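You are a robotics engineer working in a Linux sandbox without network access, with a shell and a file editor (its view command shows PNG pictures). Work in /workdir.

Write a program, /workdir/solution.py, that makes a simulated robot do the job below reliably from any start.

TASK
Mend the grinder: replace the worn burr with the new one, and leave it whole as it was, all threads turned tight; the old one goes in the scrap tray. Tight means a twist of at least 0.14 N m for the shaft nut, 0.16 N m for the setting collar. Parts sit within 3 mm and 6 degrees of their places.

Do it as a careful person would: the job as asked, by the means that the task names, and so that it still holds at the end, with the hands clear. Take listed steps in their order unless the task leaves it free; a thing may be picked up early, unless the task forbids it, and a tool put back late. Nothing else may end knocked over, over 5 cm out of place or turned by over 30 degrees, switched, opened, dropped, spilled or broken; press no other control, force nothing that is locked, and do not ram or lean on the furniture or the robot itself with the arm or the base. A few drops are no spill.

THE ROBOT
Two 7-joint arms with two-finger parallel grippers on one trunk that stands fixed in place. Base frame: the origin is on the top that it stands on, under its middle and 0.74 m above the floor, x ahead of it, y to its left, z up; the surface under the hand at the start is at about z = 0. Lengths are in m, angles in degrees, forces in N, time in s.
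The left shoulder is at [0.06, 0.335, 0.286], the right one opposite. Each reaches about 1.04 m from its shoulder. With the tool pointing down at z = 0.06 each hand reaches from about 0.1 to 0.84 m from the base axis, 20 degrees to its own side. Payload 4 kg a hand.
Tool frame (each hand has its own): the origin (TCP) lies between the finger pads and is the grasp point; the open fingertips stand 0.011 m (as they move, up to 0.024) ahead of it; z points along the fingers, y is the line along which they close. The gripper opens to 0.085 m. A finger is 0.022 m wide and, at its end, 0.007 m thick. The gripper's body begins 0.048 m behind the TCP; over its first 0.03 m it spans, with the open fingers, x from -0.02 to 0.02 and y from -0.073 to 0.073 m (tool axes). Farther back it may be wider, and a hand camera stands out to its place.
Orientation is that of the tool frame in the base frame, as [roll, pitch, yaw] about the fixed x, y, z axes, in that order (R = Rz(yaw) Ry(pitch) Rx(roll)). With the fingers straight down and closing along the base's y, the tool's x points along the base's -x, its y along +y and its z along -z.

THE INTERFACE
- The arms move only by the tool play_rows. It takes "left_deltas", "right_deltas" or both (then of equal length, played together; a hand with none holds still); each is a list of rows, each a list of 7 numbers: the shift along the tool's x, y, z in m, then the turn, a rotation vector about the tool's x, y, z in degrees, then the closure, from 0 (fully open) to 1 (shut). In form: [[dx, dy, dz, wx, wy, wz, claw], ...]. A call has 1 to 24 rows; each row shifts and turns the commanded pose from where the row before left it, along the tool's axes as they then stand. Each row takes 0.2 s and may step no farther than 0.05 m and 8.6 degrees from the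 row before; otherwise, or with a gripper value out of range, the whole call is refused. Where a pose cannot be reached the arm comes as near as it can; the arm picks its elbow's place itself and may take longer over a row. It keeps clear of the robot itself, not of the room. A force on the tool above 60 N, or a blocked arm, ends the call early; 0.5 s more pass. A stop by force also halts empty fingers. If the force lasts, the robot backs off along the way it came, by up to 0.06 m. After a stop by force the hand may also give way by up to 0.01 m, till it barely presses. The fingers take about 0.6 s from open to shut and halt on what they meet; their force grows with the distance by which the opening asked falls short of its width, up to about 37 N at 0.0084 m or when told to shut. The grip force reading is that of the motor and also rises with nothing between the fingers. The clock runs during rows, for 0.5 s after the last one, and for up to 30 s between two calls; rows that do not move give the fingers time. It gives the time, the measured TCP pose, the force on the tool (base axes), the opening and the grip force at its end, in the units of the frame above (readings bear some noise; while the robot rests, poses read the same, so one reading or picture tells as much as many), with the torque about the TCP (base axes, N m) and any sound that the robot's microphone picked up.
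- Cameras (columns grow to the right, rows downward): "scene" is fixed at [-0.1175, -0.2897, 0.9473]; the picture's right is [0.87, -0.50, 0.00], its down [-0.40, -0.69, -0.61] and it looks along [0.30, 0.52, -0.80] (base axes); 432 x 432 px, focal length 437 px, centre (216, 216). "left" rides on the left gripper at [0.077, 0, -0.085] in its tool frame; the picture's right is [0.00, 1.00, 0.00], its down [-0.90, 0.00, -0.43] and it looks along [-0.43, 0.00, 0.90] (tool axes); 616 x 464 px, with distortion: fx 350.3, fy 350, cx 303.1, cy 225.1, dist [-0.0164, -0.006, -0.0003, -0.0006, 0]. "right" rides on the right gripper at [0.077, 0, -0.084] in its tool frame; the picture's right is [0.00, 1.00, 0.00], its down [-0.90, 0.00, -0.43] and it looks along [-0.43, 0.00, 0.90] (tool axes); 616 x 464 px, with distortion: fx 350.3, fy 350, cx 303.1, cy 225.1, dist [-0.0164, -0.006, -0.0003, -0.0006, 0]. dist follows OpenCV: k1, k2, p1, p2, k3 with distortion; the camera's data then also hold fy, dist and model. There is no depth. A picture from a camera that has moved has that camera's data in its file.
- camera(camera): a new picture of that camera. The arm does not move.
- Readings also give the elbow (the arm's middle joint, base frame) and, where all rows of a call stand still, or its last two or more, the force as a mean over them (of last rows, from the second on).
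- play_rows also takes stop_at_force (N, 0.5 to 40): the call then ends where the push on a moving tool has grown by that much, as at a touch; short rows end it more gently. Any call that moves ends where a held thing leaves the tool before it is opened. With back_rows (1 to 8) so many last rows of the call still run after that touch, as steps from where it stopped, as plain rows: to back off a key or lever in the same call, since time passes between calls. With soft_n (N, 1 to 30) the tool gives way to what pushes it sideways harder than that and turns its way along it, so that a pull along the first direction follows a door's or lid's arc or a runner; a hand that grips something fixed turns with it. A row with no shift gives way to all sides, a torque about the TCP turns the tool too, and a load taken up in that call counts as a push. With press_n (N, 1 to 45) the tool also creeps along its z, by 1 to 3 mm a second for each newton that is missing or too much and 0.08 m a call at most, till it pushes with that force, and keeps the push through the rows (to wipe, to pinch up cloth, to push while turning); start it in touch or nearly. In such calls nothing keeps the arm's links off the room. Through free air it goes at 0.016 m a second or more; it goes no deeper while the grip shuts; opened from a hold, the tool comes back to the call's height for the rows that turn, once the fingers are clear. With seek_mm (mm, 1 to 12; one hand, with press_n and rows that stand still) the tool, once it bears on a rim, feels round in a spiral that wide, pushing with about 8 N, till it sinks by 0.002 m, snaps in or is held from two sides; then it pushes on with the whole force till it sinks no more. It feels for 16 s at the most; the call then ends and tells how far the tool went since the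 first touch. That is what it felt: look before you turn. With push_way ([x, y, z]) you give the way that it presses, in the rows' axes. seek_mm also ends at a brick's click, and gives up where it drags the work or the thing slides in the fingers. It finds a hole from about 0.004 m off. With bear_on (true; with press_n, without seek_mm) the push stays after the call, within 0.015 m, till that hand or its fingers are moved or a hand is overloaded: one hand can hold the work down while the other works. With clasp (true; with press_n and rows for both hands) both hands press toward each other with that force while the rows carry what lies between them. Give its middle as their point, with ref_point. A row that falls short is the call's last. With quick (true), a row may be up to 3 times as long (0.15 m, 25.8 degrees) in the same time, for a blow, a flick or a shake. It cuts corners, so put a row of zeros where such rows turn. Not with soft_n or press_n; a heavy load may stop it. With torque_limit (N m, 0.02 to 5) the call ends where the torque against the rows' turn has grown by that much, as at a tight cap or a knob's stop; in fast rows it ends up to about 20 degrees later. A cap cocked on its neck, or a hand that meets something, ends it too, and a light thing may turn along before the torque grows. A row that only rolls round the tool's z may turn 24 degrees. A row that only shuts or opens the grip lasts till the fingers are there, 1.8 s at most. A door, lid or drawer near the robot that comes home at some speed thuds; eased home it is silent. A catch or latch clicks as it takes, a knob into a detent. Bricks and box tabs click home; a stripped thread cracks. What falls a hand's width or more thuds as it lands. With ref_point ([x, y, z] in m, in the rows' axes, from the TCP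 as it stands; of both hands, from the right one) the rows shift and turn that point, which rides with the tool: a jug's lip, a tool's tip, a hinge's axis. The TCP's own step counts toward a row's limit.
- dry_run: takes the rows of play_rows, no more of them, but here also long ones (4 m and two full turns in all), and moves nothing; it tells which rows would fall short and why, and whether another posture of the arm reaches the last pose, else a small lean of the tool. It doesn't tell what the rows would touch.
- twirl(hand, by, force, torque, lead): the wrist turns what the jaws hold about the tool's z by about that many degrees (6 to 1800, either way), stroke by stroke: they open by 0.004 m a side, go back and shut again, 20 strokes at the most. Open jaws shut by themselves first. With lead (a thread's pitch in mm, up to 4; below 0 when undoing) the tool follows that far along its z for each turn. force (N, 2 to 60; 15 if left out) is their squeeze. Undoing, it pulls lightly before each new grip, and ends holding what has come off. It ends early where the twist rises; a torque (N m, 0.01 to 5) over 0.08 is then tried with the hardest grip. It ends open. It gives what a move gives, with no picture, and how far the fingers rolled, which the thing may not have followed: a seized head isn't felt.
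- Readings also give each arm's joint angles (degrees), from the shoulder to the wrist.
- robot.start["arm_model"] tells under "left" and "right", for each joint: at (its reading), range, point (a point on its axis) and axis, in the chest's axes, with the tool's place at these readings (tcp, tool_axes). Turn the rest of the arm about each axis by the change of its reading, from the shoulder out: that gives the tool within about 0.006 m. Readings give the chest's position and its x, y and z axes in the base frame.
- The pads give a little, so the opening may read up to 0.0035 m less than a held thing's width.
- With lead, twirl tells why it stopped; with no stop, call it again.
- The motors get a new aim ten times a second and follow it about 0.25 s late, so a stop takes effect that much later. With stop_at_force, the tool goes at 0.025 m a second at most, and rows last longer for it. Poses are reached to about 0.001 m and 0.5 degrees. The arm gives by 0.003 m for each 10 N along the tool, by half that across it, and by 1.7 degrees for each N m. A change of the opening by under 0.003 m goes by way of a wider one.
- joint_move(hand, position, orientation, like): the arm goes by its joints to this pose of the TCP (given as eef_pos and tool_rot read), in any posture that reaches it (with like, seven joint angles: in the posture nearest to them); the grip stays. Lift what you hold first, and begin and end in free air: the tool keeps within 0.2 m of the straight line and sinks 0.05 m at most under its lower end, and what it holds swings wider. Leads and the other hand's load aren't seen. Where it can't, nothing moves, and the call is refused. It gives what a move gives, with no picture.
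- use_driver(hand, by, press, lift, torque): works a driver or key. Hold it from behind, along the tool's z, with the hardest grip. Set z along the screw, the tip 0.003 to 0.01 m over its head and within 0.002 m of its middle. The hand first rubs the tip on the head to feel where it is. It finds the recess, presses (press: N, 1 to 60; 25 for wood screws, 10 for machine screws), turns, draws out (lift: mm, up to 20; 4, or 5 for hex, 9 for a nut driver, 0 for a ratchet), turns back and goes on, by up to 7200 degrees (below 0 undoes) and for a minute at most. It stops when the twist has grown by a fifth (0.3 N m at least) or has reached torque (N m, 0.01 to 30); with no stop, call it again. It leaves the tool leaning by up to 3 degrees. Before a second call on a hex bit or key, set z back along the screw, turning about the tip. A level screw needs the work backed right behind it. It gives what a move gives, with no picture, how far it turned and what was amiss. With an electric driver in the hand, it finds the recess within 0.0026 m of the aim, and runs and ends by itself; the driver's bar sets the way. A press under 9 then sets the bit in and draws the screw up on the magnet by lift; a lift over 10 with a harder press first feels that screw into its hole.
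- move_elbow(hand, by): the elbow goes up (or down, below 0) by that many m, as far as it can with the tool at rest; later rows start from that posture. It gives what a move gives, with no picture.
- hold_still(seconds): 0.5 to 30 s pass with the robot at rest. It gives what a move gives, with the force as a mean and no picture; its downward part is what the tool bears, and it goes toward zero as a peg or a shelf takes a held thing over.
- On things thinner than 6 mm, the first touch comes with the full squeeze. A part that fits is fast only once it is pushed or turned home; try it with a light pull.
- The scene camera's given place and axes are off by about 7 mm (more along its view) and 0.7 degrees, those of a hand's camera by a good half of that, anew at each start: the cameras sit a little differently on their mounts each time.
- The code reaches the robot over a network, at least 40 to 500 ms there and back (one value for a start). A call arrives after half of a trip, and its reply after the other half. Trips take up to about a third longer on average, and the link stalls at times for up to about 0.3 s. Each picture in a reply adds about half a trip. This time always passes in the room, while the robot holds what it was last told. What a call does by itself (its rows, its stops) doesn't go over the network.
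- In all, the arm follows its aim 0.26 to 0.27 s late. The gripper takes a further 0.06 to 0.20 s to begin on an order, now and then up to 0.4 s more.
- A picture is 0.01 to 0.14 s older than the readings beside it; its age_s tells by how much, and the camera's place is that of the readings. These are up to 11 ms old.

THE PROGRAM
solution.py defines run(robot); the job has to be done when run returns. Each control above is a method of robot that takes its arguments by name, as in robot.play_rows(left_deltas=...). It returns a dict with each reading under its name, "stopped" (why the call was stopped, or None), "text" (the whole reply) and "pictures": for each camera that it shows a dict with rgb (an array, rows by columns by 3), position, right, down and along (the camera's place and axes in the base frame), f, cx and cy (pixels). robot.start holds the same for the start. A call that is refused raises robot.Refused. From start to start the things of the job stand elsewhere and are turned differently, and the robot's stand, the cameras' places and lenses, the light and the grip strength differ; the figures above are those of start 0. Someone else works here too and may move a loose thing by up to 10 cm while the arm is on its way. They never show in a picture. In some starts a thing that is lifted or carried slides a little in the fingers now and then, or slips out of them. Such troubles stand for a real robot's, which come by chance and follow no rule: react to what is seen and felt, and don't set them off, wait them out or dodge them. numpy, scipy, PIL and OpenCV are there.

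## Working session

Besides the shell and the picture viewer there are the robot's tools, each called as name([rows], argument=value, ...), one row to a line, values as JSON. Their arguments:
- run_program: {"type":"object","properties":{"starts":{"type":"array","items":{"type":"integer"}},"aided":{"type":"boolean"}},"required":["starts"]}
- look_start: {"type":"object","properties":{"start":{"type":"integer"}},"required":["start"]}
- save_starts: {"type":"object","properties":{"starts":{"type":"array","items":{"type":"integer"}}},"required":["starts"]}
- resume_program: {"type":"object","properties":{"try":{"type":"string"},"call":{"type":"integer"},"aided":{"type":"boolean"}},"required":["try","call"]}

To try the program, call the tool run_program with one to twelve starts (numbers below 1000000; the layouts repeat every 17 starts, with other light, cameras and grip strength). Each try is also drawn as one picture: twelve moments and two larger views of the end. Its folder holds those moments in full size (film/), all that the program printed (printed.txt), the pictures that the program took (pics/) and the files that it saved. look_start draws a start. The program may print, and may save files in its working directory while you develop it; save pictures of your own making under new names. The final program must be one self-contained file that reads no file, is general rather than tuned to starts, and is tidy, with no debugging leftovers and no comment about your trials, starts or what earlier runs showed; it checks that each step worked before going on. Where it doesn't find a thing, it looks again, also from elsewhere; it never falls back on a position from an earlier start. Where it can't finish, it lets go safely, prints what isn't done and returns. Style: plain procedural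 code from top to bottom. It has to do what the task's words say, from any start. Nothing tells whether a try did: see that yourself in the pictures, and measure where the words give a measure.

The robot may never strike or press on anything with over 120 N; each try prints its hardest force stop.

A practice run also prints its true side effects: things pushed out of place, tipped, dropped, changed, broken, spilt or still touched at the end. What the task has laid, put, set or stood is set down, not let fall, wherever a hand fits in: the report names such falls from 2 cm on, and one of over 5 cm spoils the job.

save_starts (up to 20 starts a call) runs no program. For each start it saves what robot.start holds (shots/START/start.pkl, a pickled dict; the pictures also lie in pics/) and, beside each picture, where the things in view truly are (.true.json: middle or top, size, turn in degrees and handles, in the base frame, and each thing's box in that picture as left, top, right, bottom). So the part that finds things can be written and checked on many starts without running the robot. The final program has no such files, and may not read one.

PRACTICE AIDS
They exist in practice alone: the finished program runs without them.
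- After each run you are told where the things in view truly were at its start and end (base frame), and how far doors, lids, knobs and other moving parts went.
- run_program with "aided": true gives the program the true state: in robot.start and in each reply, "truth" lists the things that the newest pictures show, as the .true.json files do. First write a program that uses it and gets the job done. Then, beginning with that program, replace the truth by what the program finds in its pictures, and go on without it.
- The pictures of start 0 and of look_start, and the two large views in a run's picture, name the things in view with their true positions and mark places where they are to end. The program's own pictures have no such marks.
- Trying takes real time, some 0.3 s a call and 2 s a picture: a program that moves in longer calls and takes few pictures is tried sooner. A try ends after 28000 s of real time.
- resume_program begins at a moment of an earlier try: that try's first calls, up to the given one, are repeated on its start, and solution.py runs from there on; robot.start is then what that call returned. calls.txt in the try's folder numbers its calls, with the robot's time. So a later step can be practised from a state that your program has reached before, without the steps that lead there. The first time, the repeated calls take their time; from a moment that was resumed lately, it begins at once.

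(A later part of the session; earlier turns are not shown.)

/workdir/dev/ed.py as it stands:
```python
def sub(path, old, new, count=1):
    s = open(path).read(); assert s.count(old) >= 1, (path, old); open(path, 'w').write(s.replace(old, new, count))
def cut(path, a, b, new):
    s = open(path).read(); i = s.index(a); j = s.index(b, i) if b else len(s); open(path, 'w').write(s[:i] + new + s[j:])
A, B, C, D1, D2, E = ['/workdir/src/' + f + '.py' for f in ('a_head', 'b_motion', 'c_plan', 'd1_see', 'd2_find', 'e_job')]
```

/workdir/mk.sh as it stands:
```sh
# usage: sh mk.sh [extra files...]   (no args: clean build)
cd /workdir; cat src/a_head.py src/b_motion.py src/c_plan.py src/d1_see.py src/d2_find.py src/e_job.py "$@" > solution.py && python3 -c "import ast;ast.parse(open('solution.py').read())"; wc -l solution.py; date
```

```bash
cd /workdir && cat src/d2_find.py; sh mk.sh
```

```text
# ---------------------------------------------------------------- finding things

def has_hue(view, hue):
    """Which pixels have this colour, judged against the mat's, so that the light's own colour doesn't matter."""
    red, blue = np.moveaxis(view.colour[..., :2] - room.mat, -1, 0)
    masks = {"mat": (np.abs(red - blue) < 0.09) & (np.abs(red + blue) < 0.09),
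             "grey": (red - blue > 0.09) & (red < 0.3) & (blue > -0.4),
             "yellow": (blue < -0.6) & (red < 0.52),
             "rust": (blue < -0.4) & (red > 0.42),
             "red": (blue > -0.4) & (red > 0.5)}
    return masks[hue].astype(np.float32)


def hue_chart(view, hue, height):
    """Where the view sees that colour through the chart's points, lifted to that height."""
    return sample(has_hue(view, hue), project(view, CHART + height * UP))


def mat_chart(views, height=0.0):
    return np.max([hue_chart(view, "mat", height) for view in views], 0) > 0.9


def mean_within(chart, inner, outer):
    """For each cell, the chart's mean between these distances from it."""
    span = np.arange(-round(outer / CELL), round(outer / CELL) + 1) * CELL
    distance = np.hypot(span, span[:, None])
    ring = ((distance >= inner) & (distance <= outer)).astype(np.float32)
    return cv2.filter2D(chart, -1, ring / ring.sum())


def depth_within(chart):
    return cv2.distanceTransform(chart.astype(np.uint8), cv2.DIST_L2, 5) * CELL


def best_box(layers, yaws):
    """The x, y and yaw at which boxes best cover their charts, and the sum of the charts' means over them.

    A layer is a chart and a box: its middle's offset and its size."""
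    best = -np.inf, None
    span = np.arange(-0.3, 0.3 + CELL / 2, CELL)
    offsets = grid(span, span).reshape(len(span), len(span), 2)
    for yaw in yaws:
        local, total = offsets @ flat_turn(yaw)[:2, :2], 0
        for chart, middle, size in layers:
            box = (np.abs(local - middle) < np.array(size) / 2).all(-1).astype(np.float32)
            total = total + cv2.filter2D(chart.astype(np.float32), -1, box / box.sum(), borderType=cv2.BORDER_CONSTANT)
        if total.max() > best[0]:
            best = total.max(), np.array([*CHART.reshape(-1, 3)[total.argmax(), :2], yaw])
    return best[1], best[0]


def sight_shaft(view, guess):
    """The view, the pixel of the nut on the shaft's end and a score, in a list that is empty if it isn't seen there."""
    lie, score = best_lie([view], GRINDER, np.array([*guess[:2], 0, 0, 0]), [0.014, 0.014, 0, 0, 0])
    seen = score > 0.2 and hue_score(view, NUT, raised(lie, NUT.seat)[None])[0] > 0.5
    return [(view, project(view, lie[:3] + (NUT.seat + NUT.height) * UP), score)] if seen else []


def spot_grinder(views):
    """Of the small yellow spots, the one that most views bear out as the shaft's nut: its place and sightings."""
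    best = 0, None, []
    for view in views:
        yellow = hue_chart(view, "yellow", NUT.seat + NUT.height) > 0.5
        _, _, stats, middles = cv2.connectedComponentsWithStats(yellow.astype(np.uint8))
        for area, (column, row) in zip(stats[:, cv2.CC_STAT_AREA] * CELL ** 2, middles):
            if 0.0001 < area < 0.0008:
                place = CHART[round(row), round(column), :2]
                sightings = [sighting for other in views for sighting in sight_shaft(other, place)]
                total = sum(score for _, _, score in sightings)
                if len(sightings) > 1 and total > best[0]:
                    best = total, place, sightings
    return best[1:]


def spot_tray(views):
    """The yellow box through which no view sees the mat, or None."""
    heights = (0, TRAY_SIZE[2])
    yellow = np.max([np.min([hue_chart(view, "yellow", z) for z in heights], 0) for view in views], 0)
    chart = np.where(np.max([mat_chart(views, z) for z in heights], 0), -1, yellow)
    tray, score = best_box([(chart, [0, 0], TRAY_SIZE[:2])], np.arange(-90, 90, 3))
    return tray if score > 0.4 else None


def spot_leaflet(mat):
    """The large box with no mat under it, and mat along its front and its right end, or None."""
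    depth, width = LEAFLET_SIZE[:2]
    layers = [(~mat, [depth / 2, 0], [depth, width]),
              (~mat, [0.01, 0], [0.02, width]), (~mat, [depth / 2, 0.01 - width / 2], [depth, 0.02]),
              (mat, [-0.01, 0], [0.02, width]), (mat, [depth / 2, -0.01 - width / 2], [depth, 0.02])]
    leaflet, score = best_box(layers, np.arange(-30, 30.1, 1.5))
    return leaflet if score > 4.3 else None


def in_tray(places):
    return (np.abs((places[..., :2] - room.tray[:2]) @ flat_turn(room.tray[2])[:2, :2]) < TRAY_SIZE[:2] / 2).all(-1)


def floor_under(places):
    return places[..., :3] * [1, 1, 0] + TRAY_FLOOR * in_tray(places)[..., None] * UP


def doubt_of(places):
    """What a score counts less at these places, for the times that the part was sought there in vain."""
    return sum(0.1 * (np.linalg.norm(places[..., :2] - place[:2], axis=-1) < 0.025) for place in room.doubts)


def spot_part(thing, views, tilts):
    """The likeliest place on the floor of a loose part that rests at one of these tilts, or None."""
    likely, bare = False, False
    for view in views:
        colour, mat = (hue_chart(view, hue, thing.height) for hue in (thing.hue, "mat"))
        around = mean_within(colour, thing.radius + 0.008, thing.radius + 0.016)
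        likely |= mean_within(colour, 0, thing.radius) > around + 0.25
        bare |= mean_within(mat, 0, thing.radius) > 0.8
    floor = depth_within(depth_within(room.free == 0) < 0.0225) > 0.03
    places = CHART[likely & ~bare & (floor | in_tray(CHART)) & (CHART[..., 1] < room.grinder[1] + 0.08)]
    places = floor_under(places[cKDTree(obstacles(thing.name).data[:, :2]).query(places[:, :2])[0] > 0.008])
    if len(places) == 0:
        return None
    shapes = np.array([resting(thing, np.zeros(3), heading, tilt)
                       for tilt in tilts for heading in range(0, 360, 30 if 0 < tilt < 180 else 360)])
    lies = np.pad(places, ((0, 0), (0, 2))) + shapes[:, None]
    scores = [np.sort([lie_score(view, thing, some, True) for view in views], 0)[-3:].mean(0) for some in lies]
    scores = np.max(scores, 0) - doubt_of(places) - 0.15 * np.linalg.norm(places - room.last, axis=1)
    return places[scores.argmax()] if scores.max() > 0.05 else None


def shows_teeth(view, lie):
    """Whether the ring shows its 18 teeth, which run up to its top, as a ripple on the far side of its bore."""
    away = lie[:3] - camera_of(view)[0]
    angles, heights = np.radians(np.arange(-60, 61, 2)), np.linspace(0.021, 0.0275, 14)[:, None]
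    wall = lie[:3] + round_axis(0.0115 + 0.19 * heights, heights, angles + np.arctan2(away[1], away[0]))
    shades = sample(view.colour, project(view, wall))[..., 2]
    window = np.hanning(len(angles))
    ripples = (shades - cv2.GaussianBlur(shades, (0, 0), 5, sigmaY=0.1)) @ (window * np.exp(18j * angles))
    return np.sqrt(np.mean(np.abs(ripples) ** 2)) / window.sum() > 0.007


# ---------------------------------------------------------------- looking

def look_round(lookouts):
    """Go from one lookout to the next; after each, give all the views so far."""
    views = []
    set_opening(0.085)
    for pose in lookouts:
        way = route_to(pose)
        if way:
            go(*way)
            views.append(look())
            yield views


def survey():
    """Find the grinder, the scrap tray, the leaflet, the wall, the free part of the mat and the new burr."""
    go(np.array([min(hand.pose[0], 0.33), hand.pose[1], LOOKOUTS[0, 2], hand.pose[3], 0]))
    for views in look_round(LOOKOUTS):
        if len(views) < 5:
            continue
        patch = grid(np.arange(0.15, 0.4, 0.01), np.arange(-0.38, -0.1, 0.01), [0])
        colours = np.vstack([sample(view.colour, project(view, patch)) for view in views])
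        room.mat = np.median(colours[colours[:, 2] > 0, :2], axis=0)
        room.grinder, room.sightings = spot_grinder(views)
        if room.grinder is None:
            continue
        fit_mount()
        mat = mat_chart(views)
        room.tray, room.leaflet = spot_tray(views), spot_leaflet(mat)
        room.wall = CHART[mat.sum(1) * CELL > 0.1, 0, 0].max()
        room.free = depth_within(cv2.medianBlur(mat.astype(np.uint8), 7))
        if room.tray is not None and room.leaflet is not None:
            room.last = np.array([*room.grinder, 0])
            place = spot_part(NEW_BURR, views, [0])
            if place is not None:
                room.loose[NEW_BURR.name] = NEW_BURR, resting(NEW_BURR, place)
                return
    raise Stuck("the grinder, the new burr, the scrap tray and the leaflet are not all to be seen")


def calibrate():
    """Look at the shaft's end from near by and from three sides, which tells how the camera sits on the hand."""
    travel(work_pose(THROAT, -75, 0.14))
    choose_strokes()
    close = []
    for yaw, rise in ((-75, 0.14), (room.high, 0.06), (room.low, 0.045), (room.middle, 0.08), (room.high, 0.1)):
        if len(close) < 3:
            travel(work_pose(THROAT, yaw, rise))
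            close += sight_shaft(look(), room.grinder)
    room.sightings += close
    if len(close) < 2 or fit_mount() > 4:
        raise Stuck("the views of the grinder's shaft don't agree")


def find_tray():
    """Look for the tray from where the hand is, and then from higher up."""
    tray = spot_tray([look()])
    for pose in LOOKOUTS[[1, 4, 2, 0]]:
        if tray is None:
            travel(pose)
            tray = spot_tray([look()])
    if tray is None:
        raise Stuck("the scrap tray is nowhere to be seen")
    room.tray = tray


def confirm(thing):
    """Look whether a loose part stands about where noted; note it afresh if so, and else forget it."""
    lie = room.loose.pop(thing.name)[1]
    seen, score = best_lie([look()], thing, lie, [0.012, 0.012, 0, 0, 0])
    if score > (0.2 if np.linalg.norm(seen[:2] - lie[:2]) < 0.003 else thing.plain):
        room.loose[thing.name] = thing, seen
    return thing.name in room.loose


def examine(thing, place):
    """Look closely at a place from three sides: how well the part is borne out there, and how it lies."""
    tree, views = obstacles(), []
    choices = [(rate_pose(pose, 0.085, tree) + pose[2] + abs(pose[3] - room.middle) / 1500, pose)
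               for pose in grid(place[:1], place[1:2], [0.075, 0.15], np.arange(-180, 181, 20), [LEAN])
               if in_sight(pose, place, tree)]
    for _ in range(3):
        choice, way = first_route(choices, 10)
        if way is None:
            break
        go(*way)
        views.append(look())
        choices = [other for other in choices if abs(other[1][3] - choice[1][3]) > 50]
    if not views:
        return 0, None
    fits = [best_lie(views, thing, resting(thing, place, 0, tilt), [0.014, 0.014, 0, 180 * (tilt % 180 > 0), 0])
            for tilt in thing.rests]
    askew, score = best_lie(views, thing, raised(fits[0][0], 0.004), [0.008, 0.008, 0.006, 180, 30])
    lie, score = max([*fits, (askew, score - 0.12)], key=lambda fit: fit[1])
    if thing is RING and lie[4] == 0 and np.mean([shows_teeth(view, lie) for view in views]) < 0.5:
        lie = resting(thing, lie, 0, 180)
    return score * (0.7 if len(views) == 1 else 1) - doubt_of(place), lie


def search(thing):
    """Find a part that has fallen or been moved: first about where it was last, then all over the table.

    The longer no plain sighting turns up, the fainter a one will do."""
    go(raised(hand.pose, max(0.12 - hand.pose[2], 0)))
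    near = grid(room.last[:1], room.last[1:2], [0.27], room.middle + np.array([0, -90, 90]), [0])
    best = 0.2, None
    for views in look_round([*near, *LOOKOUTS[[2, 3, 5, 6, 7, 1, 4, 0]]]):
        place = spot_part(thing, views, thing.rests)
        if place is not None:
            best = max(best, examine(thing, place), key=lambda found: found[0])
            if best[1] is not None and best[0] > thing.plain - 0.015 * len(views):
                break
            room.doubts.append(place)
    if best[1] is None:
        raise Stuck(f"the {thing.name} is nowhere to be seen")
    room.loose[thing.name], room.last = (thing, best[1]), floor_under(middle_of(thing, best[1]))


def look_at_hold():
    """Look whether the held part has slid or tilted between the pads, and note how it sits now."""
    view, (place, axes) = look(), measured()
    guess = np.array([*(place + axes @ hand.hold[0]), hand.pose[3], hand.pose[4] - hand.hold[1]])
    lie, score = best_lie([view], hand.part, guess, [0.006, 0.0006, 0.014, 0, 24], [15, 0, 4, 0, 0.004])
    if score > 0.25 and best_lie([view], hand.part, guess, [0.001, 0.0006, 0.001, 0, 1])[1] < 0.7 * score:
        note_hold(hand.part, lie)


def rise_on_shaft(thing):
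    """How far over its seat the part is seen in the grinder: 0 if it is home, None if it isn't there."""
    radius, height = max(rim for rim in thing.profile if rim[1] > thing.height - 0.001)
    top_edge = SimpleNamespace(profile=[(radius + 0.0002, height), (radius - 0.0002, height)])
    shifts = grid([-0.0005, 0, 0.0005], [-0.0005, 0, 0.0005], np.arange(-0.002, 0.025, 0.0005), [0], [0])
    lies, rise = shifts + [*room.grinder, thing.seat, 0, 0], None
    for yaw in (room.middle, room.high, room.low):
        travel(work_pose(thing, yaw, 0.188 - thing.seat - thing.tip))
        view = look()
        scores = outline_score(view, top_edge, lies)
        if scores.max() > 0.27 and hue_score(view, thing, lies)[scores.argmax()] > 0.5:
            if scores[shifts[:, 2] < 0.0022].max() > 0.8 * scores.max():
                return 0
            rise = shifts[scores.argmax(), 2]
    return rise
1247 solution.py
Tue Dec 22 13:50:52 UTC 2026
```

run_program(starts=[600,601,602,603,604,605,606,607,608,609,610,611], aided=false)

```text
start 600: the program ran to its end; ended at 1097 s after 435 calls; force stops 0; side effects: none; picture: runs/042_start600/film.png
truly, at the start (base frame, m): new burr middle [0.154, 0.078, 0.013], turned -98.0 degrees; bean throat middle [0.114, 0.18, 0.137], turned -90.0 degrees; shaft nut middle [0.114, 0.18, 0.136], turned -90.0 degrees; setting collar middle [0.114, 0.18, 0.112], turned -90.0 degrees; scrap top [0.194, -0.092, 0.004], turned -103.0 degrees; grinder leaflet middle [0.326, 0.255, 0.133], turned -83.0 degrees; scrap tray middle [0.194, -0.092, 0.014], turned -103.0 degrees
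truly, at the end (base frame, m): new burr middle [0.114, 0.181, 0.105], turned -91.0 degrees; feed worm middle [0.113, 0.18, 0.124], turned -100.0 degrees; grinding ring middle [0.114, 0.18, 0.106], turned -83.0 degrees; bean throat middle [0.113, 0.18, 0.137], turned -83.0 degrees; shaft nut middle [0.114, 0.18, 0.136], turned -166.0 degrees; setting collar middle [0.114, 0.18, 0.112], turned -134.0 degrees; worn burr middle [0.193, -0.092, 0.017], turned -96.0 degrees; scrap top [0.194, -0.092, 0.004], turned -103.0 degrees; grinder leaflet middle [0.326, 0.255, 0.133], turned -83.0 degrees; scrap tray middle [0.194, -0.092, 0.014], turned -103.0 degrees
the grinder is mended

start 601: the program ran to its end; ended at 1013 s after 427 calls; force stops 0; side effects: none; picture: runs/042_start601/film.png
truly, at the start (base frame, m): bean throat middle [0.164, 0.23, 0.137], turned -90.0 degrees; shaft nut middle [0.164, 0.23, 0.136], turned -90.0 degrees; setting collar middle [0.164, 0.23, 0.112], turned -90.0 degrees; scrap top [0.159, -0.108, 0.004], turned -102.0 degrees; grinder leaflet middle [0.338, 0.264, 0.133], turned -86.0 degrees; scrap tray middle [0.159, -0.108, 0.014], turned -102.0 degrees
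truly, at the end (base frame, m): new burr middle [0.164, 0.23, 0.105], turned -75.0 degrees; feed worm middle [0.165, 0.23, 0.124], turned -87.0 degrees; grinding ring middle [0.164, 0.23, 0.106], turned -83.0 degrees; bean throat middle [0.164, 0.229, 0.137], turned -83.0 degrees; shaft nut middle [0.164, 0.23, 0.136], turned -56.0 degrees; setting collar middle [0.164, 0.23, 0.112], turned -137.0 degrees; worn burr middle [0.161, -0.108, 0.017], turned -82.0 degrees; scrap top [0.159, -0.108, 0.004], turned -102.0 degrees; grinder leaflet middle [0.338, 0.264, 0.133], turned -86.0 degrees; scrap tray middle [0.159, -0.108, 0.014], turned -102.0 degrees
the grinder is mended

start 602: the program ran to its end; ended at 1040 s after 440 calls; force stops 0; side effects: none; picture: runs/042_start602/film.png
truly, at the start (base frame, m): new burr middle [0.073, -0.071, 0.013], turned -88.0 degrees; bean throat middle [0.064, 0.13, 0.137], turned -90.0 degrees; setting collar middle [0.064, 0.13, 0.112], turned -90.0 degrees; grinder leaflet middle [0.237, 0.134, 0.133], turned -88.0 degrees; scrap tray middle [0.176, -0.193, 0.014], turned -77.0 degrees
truly, at the end (base frame, m): new burr middle [0.063, 0.13, 0.105], turned -97.0 degrees; feed worm middle [0.064, 0.13, 0.124], turned -88.0 degrees; grinding ring middle [0.064, 0.13, 0.106], turned -97.0 degrees; bean throat middle [0.064, 0.13, 0.137], turned -82.0 degrees; shaft nut middle [0.064, 0.13, 0.136], turned -59.0 degrees; setting collar middle [0.064, 0.13, 0.112], turned -28.0 degrees; worn burr middle [0.186, -0.19, 0.017], turned -22.0 degrees; grinder leaflet middle [0.237, 0.134, 0.133], turned -88.0 degrees; scrap tray middle [0.176, -0.193, 0.014], turned -77.0 degrees
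the grinder is mended

start 603: the program ran to its end; ended at 1933 s after 879 calls; force stops 0; side effects: none; picture: runs/042_start603/film.png
truly, at the start (base frame, m): new burr middle [0.024, 0.129, 0.013], turned -97.0 degrees; bean throat middle [0.064, 0.23, 0.137], turned -90.0 degrees; setting collar middle [0.064, 0.23, 0.112], turned -90.0 degrees; scrap top [0.17, -0.079, 0.004], turned -114.0 degrees; grinder leaflet middle [0.283, 0.288, 0.133], turned -106.0 degrees; scrap tray middle [0.17, -0.079, 0.014], turned -114.0 degrees
truly, at the end (base frame, m): new burr middle [0.024, 0.129, 0.013], turned -97.0 degrees; grinding ring middle [0.174, 0.05, 0.014], turned -89.0 degrees; bean throat middle [0.324, -0.1, 0.015], turned -89.0 degrees; shaft nut middle [0.141, 0.083, 0.006], turned 124.0 degrees; setting collar middle [0.3, -0.226, 0.018], turned -115.0 degrees; worn burr middle [0.064, 0.23, 0.105], turned -90.0 degrees; scrap top [0.17, -0.079, 0.004], turned -114.0 degrees; scrap tray middle [0.17, -0.079, 0.014], turned -114.0 degrees; grinder leaflet middle [0.283, 0.288, 0.133], turned -106.0 degrees
the shaft nut is not where it should be; taking it up again
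the shaft nut is not where it should be; taking it up again
the shaft nut is not where it should be; taking it up again
stopped: the shaft nut is nowhere to be seen
not done: take off the shaft nut, take off the feed worm, take off the worn burr, put on the new burr, put on the feed worm, put on the shaft nut, put on the grinding ring, put on the setting collar, put on the bean throat

start 604: the program ran to its end; ended at 1301 s after 548 calls; force stops 0; side effects: none; picture: runs/042_start604/film.png
truly, at the start (base frame, m): new burr middle [0.171, 0.15, 0.013], turned -96.0 degrees; feed worm middle [0.164, 0.23, 0.124], turned -90.0 degrees; bean throat middle [0.164, 0.23, 0.137], turned -90.0 degrees; shaft nut middle [0.164, 0.23, 0.136], turned -90.0 degrees; setting collar middle [0.164, 0.23, 0.112], turned -90.0 degrees; scrap top [0.155, -0.058, 0.004], turned -76.0 degrees; grinder leaflet middle [0.415, 0.238, 0.133], turned -97.0 degrees
truly, at the end (base frame, m): new burr middle [0.164, 0.23, 0.105], turned -48.0 degrees; feed worm middle [0.165, 0.23, 0.124], turned 142.0 degrees; grinding ring middle [0.164, 0.23, 0.106], turned -84.0 degrees; bean throat middle [0.164, 0.229, 0.137], turned -83.0 degrees; shaft nut middle [0.164, 0.23, 0.136], turned -55.0 degrees; setting collar middle [0.164, 0.23, 0.112], turned 83.0 degrees; worn burr middle [0.156, -0.058, 0.017], turned -85.0 degrees; scrap top [0.155, -0.058, 0.004], turned -76.0 degrees; grinder leaflet middle [0.415, 0.238, 0.133], turned -97.0 degrees; scrap tray middle [0.155, -0.058, 0.014], turned -76.0 degrees
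the feed worm is not where it should be; taking it up again
the worn burr is not where it should be; taking it up again
the grinding ring is not where it should be; taking it up again
the grinder is mended

start 605: the program ran to its end; ended at 1012 s after 432 calls; force stops 0; side effects: none; picture: runs/042_start605/film.png
truly, at the start (base frame, m): new burr middle [0.174, 0.152, 0.013], turned -56.0 degrees; feed worm middle [0.164, 0.23, 0.124], turned -90.0 degrees; grinding ring middle [0.164, 0.23, 0.106], turned -90.0 degrees; bean throat middle [0.164, 0.23, 0.137], turned -90.0 degrees; shaft nut middle [0.164, 0.23, 0.136], turned -90.0 degrees; setting collar middle [0.164, 0.23, 0.112], turned -90.0 degrees; scrap top [0.187, -0.065, 0.004], turned -66.0 degrees; grinder leaflet middle [0.326, 0.258, 0.133], turned -86.0 degrees; scrap tray middle [0.187, -0.065, 0.014], turned -66.0 degrees
truly, at the end (base frame, m): new burr middle [0.164, 0.23, 0.105], turned -4.0 degrees; feed worm middle [0.165, 0.23, 0.124], turned -87.0 degrees; grinding ring middle [0.164, 0.23, 0.106], turned -84.0 degrees; bean throat middle [0.164, 0.231, 0.137], turned -84.0 degrees; shaft nut middle [0.164, 0.23, 0.136], turned 45.0 degrees; setting collar middle [0.164, 0.23, 0.112], turned -135.0 degrees; worn burr middle [0.186, -0.067, 0.017], turned -66.0 degrees; scrap top [0.187, -0.065, 0.004], turned -66.0 degrees; grinder leaflet middle [0.326, 0.258, 0.133], turned -86.0 degrees; scrap tray middle [0.187, -0.065, 0.014], turned -66.0 degrees
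the grinder is mended

start 606: the program ran to its end; ended at 970 s after 401 calls; force stops 0; side effects: none; picture: runs/042_start606/film.png
truly, at the start (base frame, m): new burr middle [0.221, 0.141, 0.013], turned -59.0 degrees; bean throat middle [0.164, 0.23, 0.137], turned -90.0 degrees; shaft nut middle [0.164, 0.23, 0.136], turned -90.0 degrees; setting collar middle [0.164, 0.23, 0.112], turned -90.0 degrees; grinder leaflet middle [0.397, 0.356, 0.133], turned -102.0 degrees; scrap tray middle [0.159, -0.092, 0.014], turned -83.0 degrees
truly, at the end (base frame, m): new burr middle [0.164, 0.231, 0.105], turned -67.0 degrees; feed worm middle [0.164, 0.23, 0.124], turned -101.0 degrees; grinding ring middle [0.164, 0.23, 0.106], turned -83.0 degrees; bean throat middle [0.164, 0.23, 0.137], turned -83.0 degrees; shaft nut middle [0.164, 0.23, 0.136], turned -52.0 degrees; setting collar middle [0.164, 0.23, 0.112], turned -49.0 degrees; worn burr middle [0.159, -0.092, 0.017], turned -82.0 degrees; grinder leaflet middle [0.397, 0.356, 0.133], turned -102.0 degrees; scrap tray middle [0.159, -0.092, 0.014], turned -83.0 degrees
the grinder is mended

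start 607: the program ran to its end; ended at 1002 s after 418 calls; force stops 0; side effects: none; picture: runs/042_start607/film.png
truly, at the start (base frame, m): new burr middle [0.047, 0.14, 0.013], turned -100.0 degrees; bean throat middle [0.164, 0.23, 0.137], turned -90.0 degrees; setting collar middle [0.164, 0.23, 0.112], turned -90.0 degrees; scrap top [0.172, -0.121, 0.004], turned -99.0 degrees; grinder leaflet middle [0.406, 0.255, 0.133], turned -101.0 degrees; scrap tray middle [0.172, -0.121, 0.014], turned -99.0 degrees
truly, at the end (base frame, m): new burr middle [0.165, 0.23, 0.105], turned -93.0 degrees; feed worm middle [0.164, 0.23, 0.124], turned -84.0 degrees; grinding ring middle [0.164, 0.23, 0.106], turned -97.0 degrees; bean throat middle [0.164, 0.229, 0.137], turned -81.0 degrees; shaft nut middle [0.164, 0.23, 0.136], turned -59.0 degrees; setting collar middle [0.164, 0.23, 0.112], turned 82.0 degrees; worn burr middle [0.168, -0.121, 0.017], turned -82.0 degrees; scrap top [0.172, -0.121, 0.004], turned -99.0 degrees; grinder leaflet middle [0.406, 0.255, 0.133], turned -101.0 degrees; scrap tray middle [0.172, -0.121, 0.014], turned -99.0 degrees
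the grinder is mended

start 608: the program ran to its end; ended at 997 s after 443 calls; force stops 0; side effects: none; picture: runs/042_start608/film.png
truly, at the start (base frame, m): new burr middle [0.12, 0.075, 0.013], turned -72.0 degrees; bean throat middle [0.114, 0.23, 0.137], turned -90.0 degrees; shaft nut middle [0.114, 0.23, 0.136], turned -90.0 degrees; setting collar middle [0.114, 0.23, 0.112], turned -90.0 degrees; scrap top [0.198, -0.063, 0.004], turned -61.0 degrees; grinder leaflet middle [0.358, 0.33, 0.133], turned -94.0 degrees; scrap tray middle [0.198, -0.063, 0.014], turned -61.0 degrees
truly, at the end (base frame, m): new burr middle [0.114, 0.231, 0.105], turned -118.0 degrees; feed worm middle [0.113, 0.23, 0.124], turned -95.0 degrees; grinding ring middle [0.114, 0.231, 0.106], turned -91.0 degrees; bean throat middle [0.114, 0.229, 0.137], turned -91.0 degrees; shaft nut middle [0.114, 0.23, 0.136], turned -132.0 degrees; setting collar middle [0.114, 0.23, 0.112], turned -117.0 degrees; worn burr middle [0.198, -0.062, 0.017], turned -150.0 degrees; scrap top [0.198, -0.063, 0.004], turned -61.0 degrees; grinder leaflet middle [0.358, 0.33, 0.133], turned -94.0 degrees; scrap tray middle [0.198, -0.063, 0.014], turned -61.0 degrees
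the grinder is mended

start 609: the program ran to its end; ended at 908 s after 402 calls; force stops 0; side effects: none; picture: runs/042_start609/film.png
truly, at the start (base frame, m): new burr middle [0.119, 0.033, 0.013], turned -62.0 degrees; feed worm middle [0.164, 0.18, 0.124], turned -90.0 degrees; bean throat middle [0.164, 0.18, 0.137], turned -90.0 degrees; shaft nut middle [0.164, 0.18, 0.136], turned -90.0 degrees; setting collar middle [0.164, 0.18, 0.112], turned -90.0 degrees; scrap top [0.212, -0.139, 0.004], turned -132.0 degrees; grinder leaflet middle [0.419, 0.223, 0.133], turned -91.0 degrees; scrap tray middle [0.212, -0.139, 0.014], turned -132.0 degrees
truly, at the end (base frame, m): new burr middle [0.164, 0.18, 0.105], turned -84.0 degrees; feed worm middle [0.164, 0.18, 0.124], turned -84.0 degrees; grinding ring middle [0.164, 0.18, 0.106], turned -82.0 degrees; bean throat middle [0.164, 0.18, 0.137], turned -82.0 degrees; shaft nut middle [0.164, 0.18, 0.136], turned -51.0 degrees; setting collar middle [0.164, 0.18, 0.112], turned -136.0 degrees; worn burr middle [0.213, -0.139, 0.017], turned -97.0 degrees; scrap top [0.212, -0.139, 0.004], turned -132.0 degrees; grinder leaflet middle [0.419, 0.223, 0.133], turned -91.0 degrees; scrap tray middle [0.212, -0.139, 0.014], turned -132.0 degrees
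the grinder is mended

start 610: the program ran to its end; ended at 914 s after 408 calls; force stops 0; side effects: none; picture: runs/042_start610/film.png
truly, at the start (base frame, m): new burr middle [0.042, 0.145, 0.013], turned -67.0 degrees; feed worm middle [0.164, 0.23, 0.124], turned -90.0 degrees; bean throat middle [0.164, 0.23, 0.137], turned -90.0 degrees; shaft nut middle [0.164, 0.23, 0.136], turned -90.0 degrees; setting collar middle [0.164, 0.23, 0.112], turned -90.0 degrees; grinder leaflet middle [0.357, 0.322, 0.133], turned -88.0 degrees; scrap tray middle [0.177, -0.057, 0.014], turned -79.0 degrees
truly, at the end (base frame, m): new burr middle [0.164, 0.23, 0.105], turned -59.0 degrees; feed worm middle [0.164, 0.23, 0.124], turned -84.0 degrees; grinding ring middle [0.164, 0.23, 0.106], turned -83.0 degrees; bean throat middle [0.164, 0.23, 0.137], turned -84.0 degrees; shaft nut middle [0.164, 0.23, 0.136], turned -67.0 degrees; setting collar middle [0.164, 0.23, 0.112], turned -29.0 degrees; grinder leaflet middle [0.357, 0.322, 0.133], turned -88.0 degrees
the grinder is mended

start 611: the program ran to its end; ended at 1049 s after 487 calls; force stops 0; side effects: none; picture: runs/042_start611/film.png
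truly, at the start (base frame, m): new burr middle [0.144, 0.127, 0.013], turned -94.0 degrees; feed worm middle [0.164, 0.23, 0.124], turned -90.0 degrees; bean throat middle [0.164, 0.23, 0.137], turned -90.0 degrees; shaft nut middle [0.164, 0.23, 0.136], turned -90.0 degrees; setting collar middle [0.164, 0.23, 0.112], turned -90.0 degrees; scrap top [0.158, -0.065, 0.004], turned -99.0 degrees; grinder leaflet middle [0.405, 0.279, 0.133], turned -91.0 degrees; scrap tray middle [0.158, -0.065, 0.014], turned -99.0 degrees
truly, at the end (base frame, m): new burr middle [0.164, 0.23, 0.105], turned -80.0 degrees; feed worm middle [0.164, 0.23, 0.124], turned -85.0 degrees; grinding ring middle [0.164, 0.23, 0.106], turned -84.0 degrees; bean throat middle [0.163, 0.23, 0.137], turned -81.0 degrees; shaft nut middle [0.164, 0.23, 0.136], turned -54.0 degrees; setting collar middle [0.164, 0.23, 0.112], turned -138.0 degrees; worn burr middle [0.158, -0.066, 0.017], turned -97.0 degrees; scrap top [0.158, -0.065, 0.004], turned -99.0 degrees; grinder leaflet middle [0.405, 0.279, 0.133], turned -91.0 degrees; scrap tray middle [0.158, -0.065, 0.014], turned -99.0 degrees
the bean throat is not where it should be; taking it up again
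the new burr is not where it should be; taking it up again
the grinder is mended
```

```bash
cd /workdir && ls runs/042_start603 runs/042_start603/film && ls runs/042_start603/pics | wc -l && cat runs/042_start603/printed.txt && wc -l runs/042_start603/calls.txt && head -5 runs/042_start603/calls.txt | cut -c1-250; for s in 600 601 602 603 604 605 606 607 608 609 610 611; do echo $s $(grep -c again runs/042_start$s/printed.txt); done
```

```text
runs/042_start603:
calls.txt
film
film.png
pics
printed.txt
solution.py

runs/042_start603/film:
00_0s.png
01_52s.png
02_101s.png
03_170s.png
04_277s.png
05_433s.png
06_668s.png
07_831s.png
08_1033s.png
09_1276s.png
10_1576s.png
11_1933s.png
404
the shaft nut is not where it should be; taking it up again
the shaft nut is not where it should be; taking it up again
the shaft nut is not where it should be; taking it up again
stopped: the shaft nut is nowhere to be seen
not done: take off the shaft nut, take off the feed worm, take off the worn burr, put on the new burr, put on the feed worm, put on the shaft nut, put on the grinding ring, put on the setting collar, put on the bean throat
879 runs/042_start603/calls.txt
1 3.5 s play_rows
2 6.7 s joint_move
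3 7.9 s play_rows
4 9.0 s play_rows
5 9.3 s dry_run
600 0
601 0
602 0
603 3
604 3
605 0
606 0
607 0
608 0
609 0
610 0
611 2
```

View /workdir/runs/042_start603/film.png

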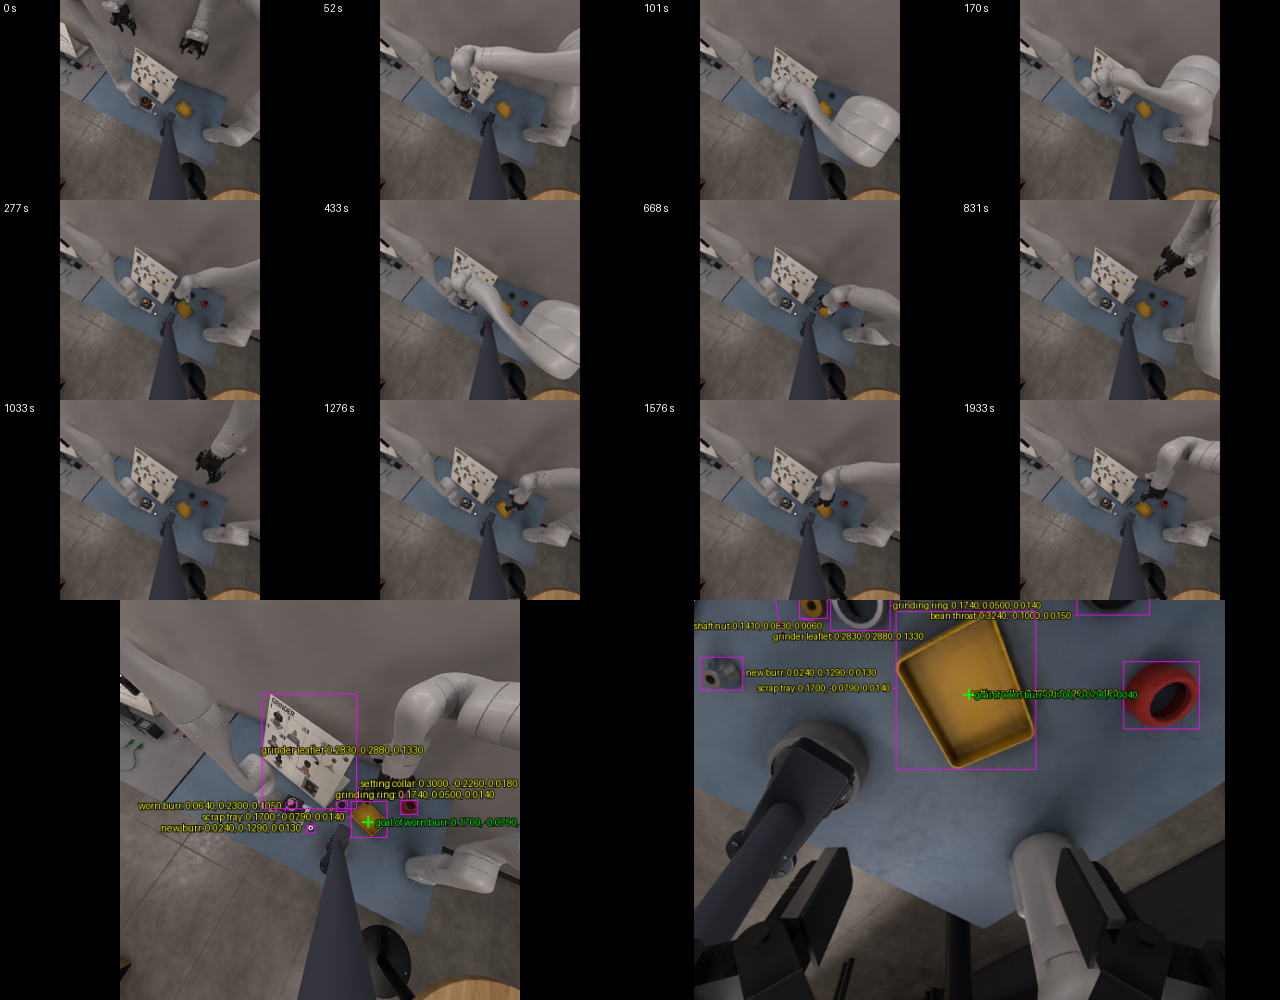

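View /workdir/runs/042_start610/film.png

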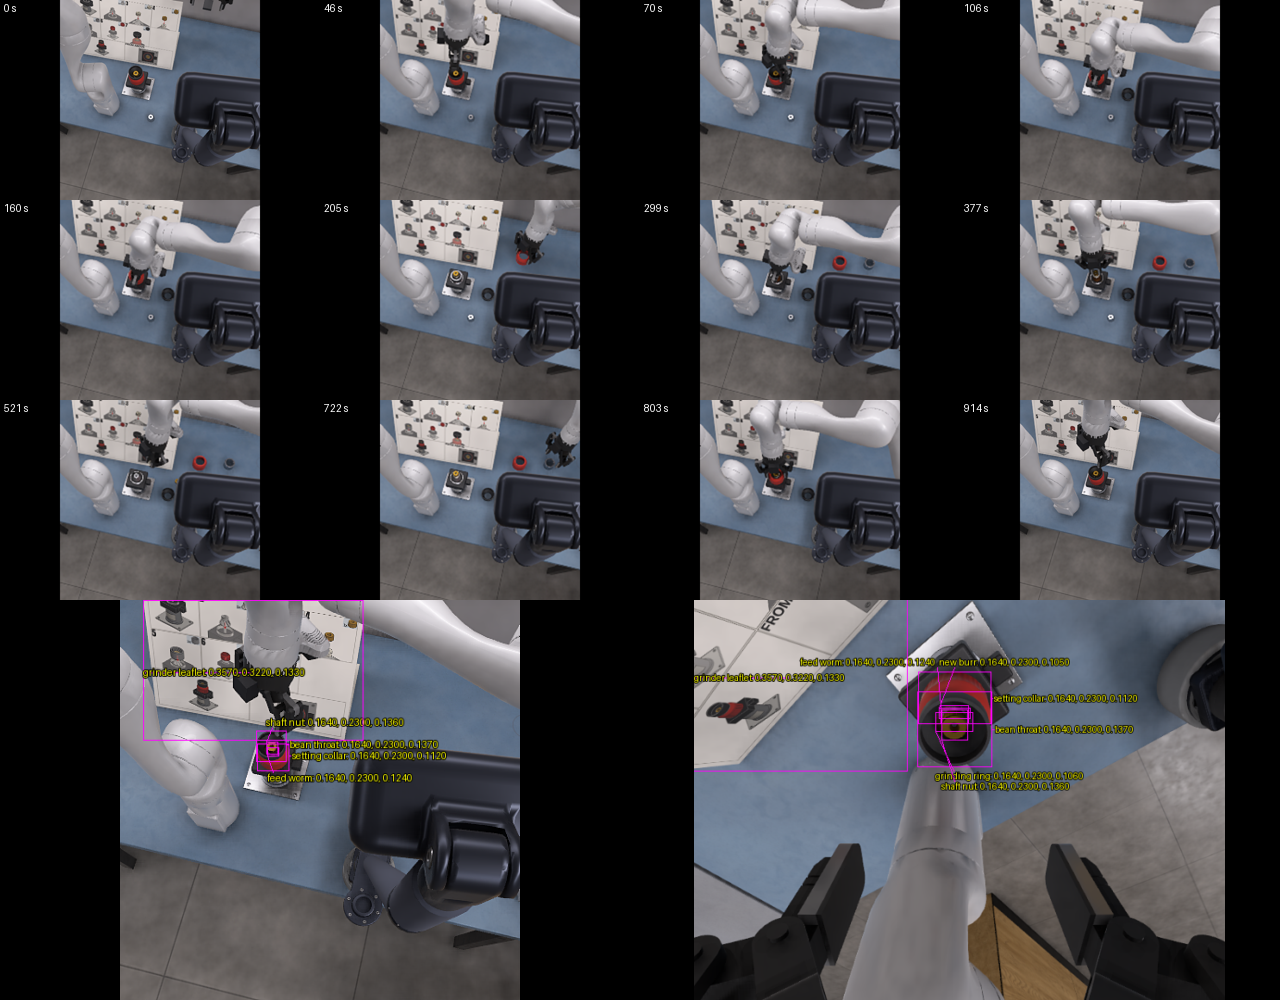

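```bash
cd /workdir && cat dev/env.py dev/offline.py dev/wrap.py dev/ed.py | head -150; ls runs/042_start603/pics | head; ls runs/042_start603/pics | tail -3; cat runs/042_start603/pics/$(ls runs/042_start603/pics | grep json | tail -1)
```

```text
import sys, glob; sys.path.insert(0, '/workdir/dev')
from data import *
for f in sorted(glob.glob('/workdir/src/*.py')): exec(compile(open(f).read(), f, 'exec'), globals())
def truth_of(S):
    return {t['name']: t for s in S[:5] for t in s['truth']}
def draw(im, view, rims, foot, col=(0, 255, 0), turn=np.eye(3), k=1):
    for r, h, a in rims:
        for p in project(view, foot + circle(r, h) @ turn.T): cv2.circle(im, tuple(np.round((p + 0.5) * k - 0.5).astype(int).tolist()), 0, col, -1)
PARTS = {t.name: t for t in (THROAT, COLLAR, RING, NUT, WORM, WORN_BURR, NEW_BURR)}
def calibrated(pattern='0[2-9]*'):
    import os
    C = pickle.load(open('/tmp/cal.pkl', 'rb')) if os.path.exists('/tmp/cal.pkl') else {}
    RIMS = [(0.0098, 0.142, True), (0.0035, 0.142, True), (0.0268, 0.152, True)]
    for n, S in runs(pattern):
        if len(S) < 9: continue
        g = np.array([*truth_of(S)['setting collar']['centre'][:2], 0])
        if n not in C:
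            room.mount = np.zeros(6); room.shift = np.zeros(3); room.grinder = g[:2]; si = []
            for s in S[:8]:
                v = view_of(s['pic']); f, score = best_foot(v, RIMS, g, 0.014)
                if score > 0.33: si.append((v, project(v, f + 0.142 * UP), score))
            room.sightings = si; fit_mount(); C[n] = room.mount, g - [*room.grinder, 0]
            pickle.dump(C, open('/tmp/cal.pkl', 'wb'))
        room.mount, room.shift = C[n]; room.grinder = g[:2]
        yield n, S
def true_foot(s, name):
    t = [t for t in s['truth'] if t['name'] == name]
    return np.array(t[0]['centre']) - PARTS[name].height / 2 * UP if t else None
def crop(s,v,th,f,k=3,R=60,turn=np.eye(3)):
    im=cv2.resize(s['pic']['rgb'],None,fx=k,fy=k,interpolation=cv2.INTER_CUBIC)
    im=(255*(im/255)**0.7).astype('u1')
    for r, h, a in th.rims:
        for p in project(v, f + circle(r, h) @ turn.T): cv2.circle(im, tuple(np.round((p + 0.5) * k - 0.5).astype(int).tolist()), 1, (0,255,0), -1)
    c=np.round(project(v,f+th.height*0.7*UP)*k).astype(int)
    im=np.pad(im,((R*k,R*k),(R*k,R*k),(0,0)))
    return im[c[1]:c[1]+2*R*k,c[0]:c[0]+2*R*k]
def baked(v):
    v.position, v.axes = camera_of(v); return v
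def unmount(): room.mount=np.zeros(6); room.shift=np.zeros(3)
def use(s):
    room.mount, room.shift, room.mat, room.grinder = s['mount'], s['shift'], s['mat'], s['grinder']
    hand.reading, hand.hold, hand.pose = s['reading'], s['hold'], s['pose']; hand.part = PARTS.get(s['part'])
    return view_of(s['pic'])
def tr(s, name):
    return next((t for t in s['truth'] if t['name'] == name), None)
def truths(S):
    T = {}
    for s in S: T.update({t['name']: t for t in s['truth']})
    return T
def room_from(T):
    L = T.get("grinder leaflet")
    if L:
        yaw = L["yaw"] + 90
        room.leaflet = np.array([*(np.array(L["centre"]) - flat_turn(yaw) @ [0.0965, 0, 0])[:2], yaw])
    room.tray = np.array([*T['scrap']['top'][:2], T['scrap']['yaw']]); room.wall = room.grinder[0] + 0.38; room.doubts = []
    room.loose = {k: (PARTS[k], resting(PARTS[k], np.array(T[k]['centre']) * [1, 1, 0])) for k in PARTS if k in T and 0 < T[k]['centre'][2] < 0.05}
import sys, json, time, numpy as np
src = ''.join(open('src/' + f).read() for f in ('a_head.py', 'b_motion.py', 'c_plan.py', 'd1_see.py', 'd2_find.py', 'e_job.py'))
G = {}; exec(src, G); globals().update({k: v for k, v in G.items() if not k.startswith('__')})
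def layout(i):
    T = {}
    for c in ('scene', 'right', 'left'):
        for j in (i, i + 17, i + 34):
            try: T.update({t['name']: t for t in json.load(open(f'shots/{j}/pics/000_{c}.true.json'))['things']})
            except FileNotFoundError: pass
    return T
def setup(i):
    T = layout(i)
    room.grinder = np.array((T.get('setting collar') or T['bean throat'])['centre'][:2])
    L = T['grinder leaflet']; yaw = L['yaw'] + 90
    room.leaflet = np.array([*(np.array(L['centre']) - flat_turn(yaw) @ [0.0965, 0, 0])[:2], yaw])
    room.tray = np.array([*T['scrap']['top'][:2], T['scrap']['yaw']]); room.wall = room.grinder[0] + 0.38
    room.loose = {'new burr': (NEW_BURR, np.array([*T['new burr']['centre'][:2], 0, 0, 0]))}
    room.middle = -75 if room.grinder[1] > 0.2 and room.grinder[0] < 0.1 else -60 if room.grinder[1] > 0.2 and room.grinder[0] < 0.15 else -37.5
    X, Y = CHART[..., 0], CHART[..., 1]; m = (X < room.wall) & (X > room.grinder[0] - 0.22) & (Y > room.grinder[1] - 0.63)
    m &= (obstacles().query(CHART + 0.005 * UP, distance_upper_bound=0.01)[0] > 0.008)
    loc = (CHART[..., :2] - room.tray[:2]) @ flat_turn(room.tray[2])[:2, :2]; m &= ~(np.abs(loc) < TRAY_SIZE[:2] / 2).all(-1)
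    m &= ~(np.abs(CHART[..., :2] - room.grinder) < [0.05, 0.06]).all(-1)
    room.free = cv2.distanceTransform(m.astype('u1'), cv2.DIST_L2, 5) * CELL; room.doubts = []
    hand.part = None; hand.claw = 0; hand.reading = {'right_grip_width': 0.085, 'right_joint angles': [0]*7}; hand.pose = work_pose(THROAT, room.middle, 0.05); hand.axes = axes_of(hand.pose)
def play(poses, claws=None, **o):
    hand.pose = poses[-1]; hand.axes = axes_of(hand.pose)
    if claws: hand.claw = claws[-1]; hand.reading['right_grip_width'] = 0.085 * (1 - hand.claw) if hand.claw < 1 else G['CUR'].width
    TRACK.extend(poses)
    if hand.part: CARRY.extend(poses); CARRY.append(np.full(5, np.nan)) if hand.part is not LAST[0] else None
    LAST[0] = hand.part
TRACK = []; CARRY = []; LAST = [None]; IMS = []
G.update(play=play, reachable=lambda e: True, measured=lambda: (hand.pose[:3], axes_of(hand.pose)), confirm=lambda t: True, look_at_hold=lambda: None, find_tray=lambda: None)
if __name__ == '__main__':
  for i in map(int, sys.argv[1:]) if sys.argv[1:] else range(17):
    try: setup(i)
    except KeyError as e: print(i, 'missing', e); continue
    out = []; t0 = time.time(); CARRY.clear(); pts = None
    try:
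        for th in (THROAT, COLLAR, RING, NUT, WORM, WORN_BURR):
            G['CUR'] = th; reach_round(th, room.middle); set_opening(0); note_hold(th, on_shaft(th, 0, 0)); move(raised(hand.pose, (CLEAR - th.seat))); TRACK.clear()
            (scrap if th is WORN_BURR else park)(th)
            out.append('%s (%.2f %.2f y%d top %.2f)' % (th.name[-4:], *hand.pose[:2], hand.pose[3], max(p[2] for p in TRACK)))
        pts = obstacles().data
        for th in (NEW_BURR, WORM, NUT, RING, COLLAR, THROAT):
            G['CUR'] = th; fetch(th)
            if th is NEW_BURR: out.append('new y%d l%d' % tuple(hand.pose[3:]))
            elif abs(hand.hold[1] - 10) > 0.01: out.append('%s l%.1f' % (th.name, hand.hold[1]))
            travel(work_pose(th, room.middle, (CLEAR - th.seat) + 0.02, hand.hold)); release(0.08)
    except Stuck as e: out.append('STUCK ' + th.name + ': ' + str(e))
    print(i, room.grinder, ' '.join(out), '%.0fs' % (time.time() - t0), flush=True)
    import cv2
    im = np.full((420, 330, 3), 255, 'u1'); px = lambda p: (int((p[0] + 0.1) * 500), int((0.42 - p[1]) * 500))
    for p in (pts if pts is not None else obstacles().data): cv2.circle(im, px(p), 1, (170, 170, 170), -1)
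    for p in CARRY:
        if np.isfinite(p[0]): cv2.circle(im, px(p), 2, (0, 150, 0) if p[2] < 0.1 else (0, 0, 255) if p[2] < 0.15 else (255, 0, 0), -1)
    IMS.append(im)
  sys.path.insert(0, 'dev'); from data import sheet; sheet(IMS, 6)


# ---- logging
import pickle, time, sys, traceback
SHOTS = []
LOG = open("log.txt", "w")
_print = print
def print(*a):
    _print(*a, file=LOG, flush=True)
    if str(a[0]).startswith(("stopped", "the grinder is")): _print(*a)
class Proxy:
    def __init__(s, r): s.r, s.start, s.Refused, s.n, s.watch = r, r.start, r.Refused, 0, ''
    def __getattr__(s, name):
        def call(**kw):
            r = getattr(s.r, name)(**kw); s.n += 1
            stack = [f.name for f in traceback.extract_stack()[:-1] if (f.filename == __file__ or "solution" in f.filename) and f.name not in ("f", "do_step", "play", "move")][2:]
            opt = {k: (len(v) if k.endswith("deltas") else v) for k, v in kw.items() if k != "push_way"}
            if name == "camera":
                SHOTS.append(dict(tag="/".join(stack[-4:]), n=s.n, watch=getattr(s, "watch", ""), pic=r["pictures"]["right"], reading={k: v for k, v in hand.reading.items() if k not in ("truth", "pictures")}, truth=r.get("truth", []), part=hand.part and hand.part.name, hold=getattr(hand, "hold", None), pose=hand.pose.copy(), mount=room.mount, shift=room.shift, mat=getattr(room, "mat", None), grinder=room.grinder))
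                _print(s.n, "/".join(stack[-4:]), "camera", [(t["name"][-6:], t.get("centre"), t["yaw"], t.get("tilt")) for t in r.get("truth", []) if t["name"] == getattr(s, "watch", "")], file=LOG, flush=True)
            elif "right_eef_pos" in r and name != "dry_run":
                tr = [(t["name"][-6:], t.get("centre"), t["yaw"], t.get("tilt")) for t in r.get("truth", []) if t["name"] == getattr(s, "watch", "")]
                _print(s.n, "/".join(stack[-4:]), *opt.values(), "t", r["t"], r["right_eef_pos"], r["right_tool_rot"], "F", r["right_contact_force"], "T", r["right_torque"][2], "w", r["right_grip_width"], (r["stopped"] or "")[:110], r.get("sound", ""), tr or "", "q", [round(a) for a in r["right_joint angles"]], "e", r["right_elbow"], file=LOG, flush=True)
            else:
                _print(s.n, "/".join(stack[-4:]), name, r["text"][:150].replace("\n", " ") if name == "dry_run" else "", file=LOG, flush=True)
            return r
        return call
_do_step = do_step
def do_step(thing, take, finish):
    robot.watch = thing.name; _print("==", finish.__name__, thing.name, "call", robot.n, "t", hand.reading["t"], file=LOG); return _do_step(thing, take, finish)
_stuck_init = Exception.__init__
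def _stuck(self, *a): _stuck_init(self, *a); _print("STUCK", *a, file=LOG, flush=True)
Stuck.__init__ = _stuck
_examine = examine
def examine(thing, place):
    score, lie = _examine(thing, place); _print("    >> examine", "%.2f" % score, None if lie is None else np.round(lie, 4).tolist(), file=LOG); return score, lie
def _note(fn):
000_left.json
000_left.png
000_right.json
000_right.png
000_scene.json
000_scene.png
009_right.json
009_right.png
013_right.json
013_right.png
941_right.png
944_right.json
944_right.png
{"position": [0.2344, -0.0052, 0.1896], "right": [0.6411, -0.7675, -0.0028], "down": [-0.6241, -0.5235, 0.5801], "along": [-0.4467, -0.3701, -0.8145], "f": 350.3, "cx": 303.1, "cy": 225.1, "fy": 350.0, "dist": [-0.0164, -0.006, -0.0003, -0.0006, 0], "model": "radial", "age_s": 0.03}
```

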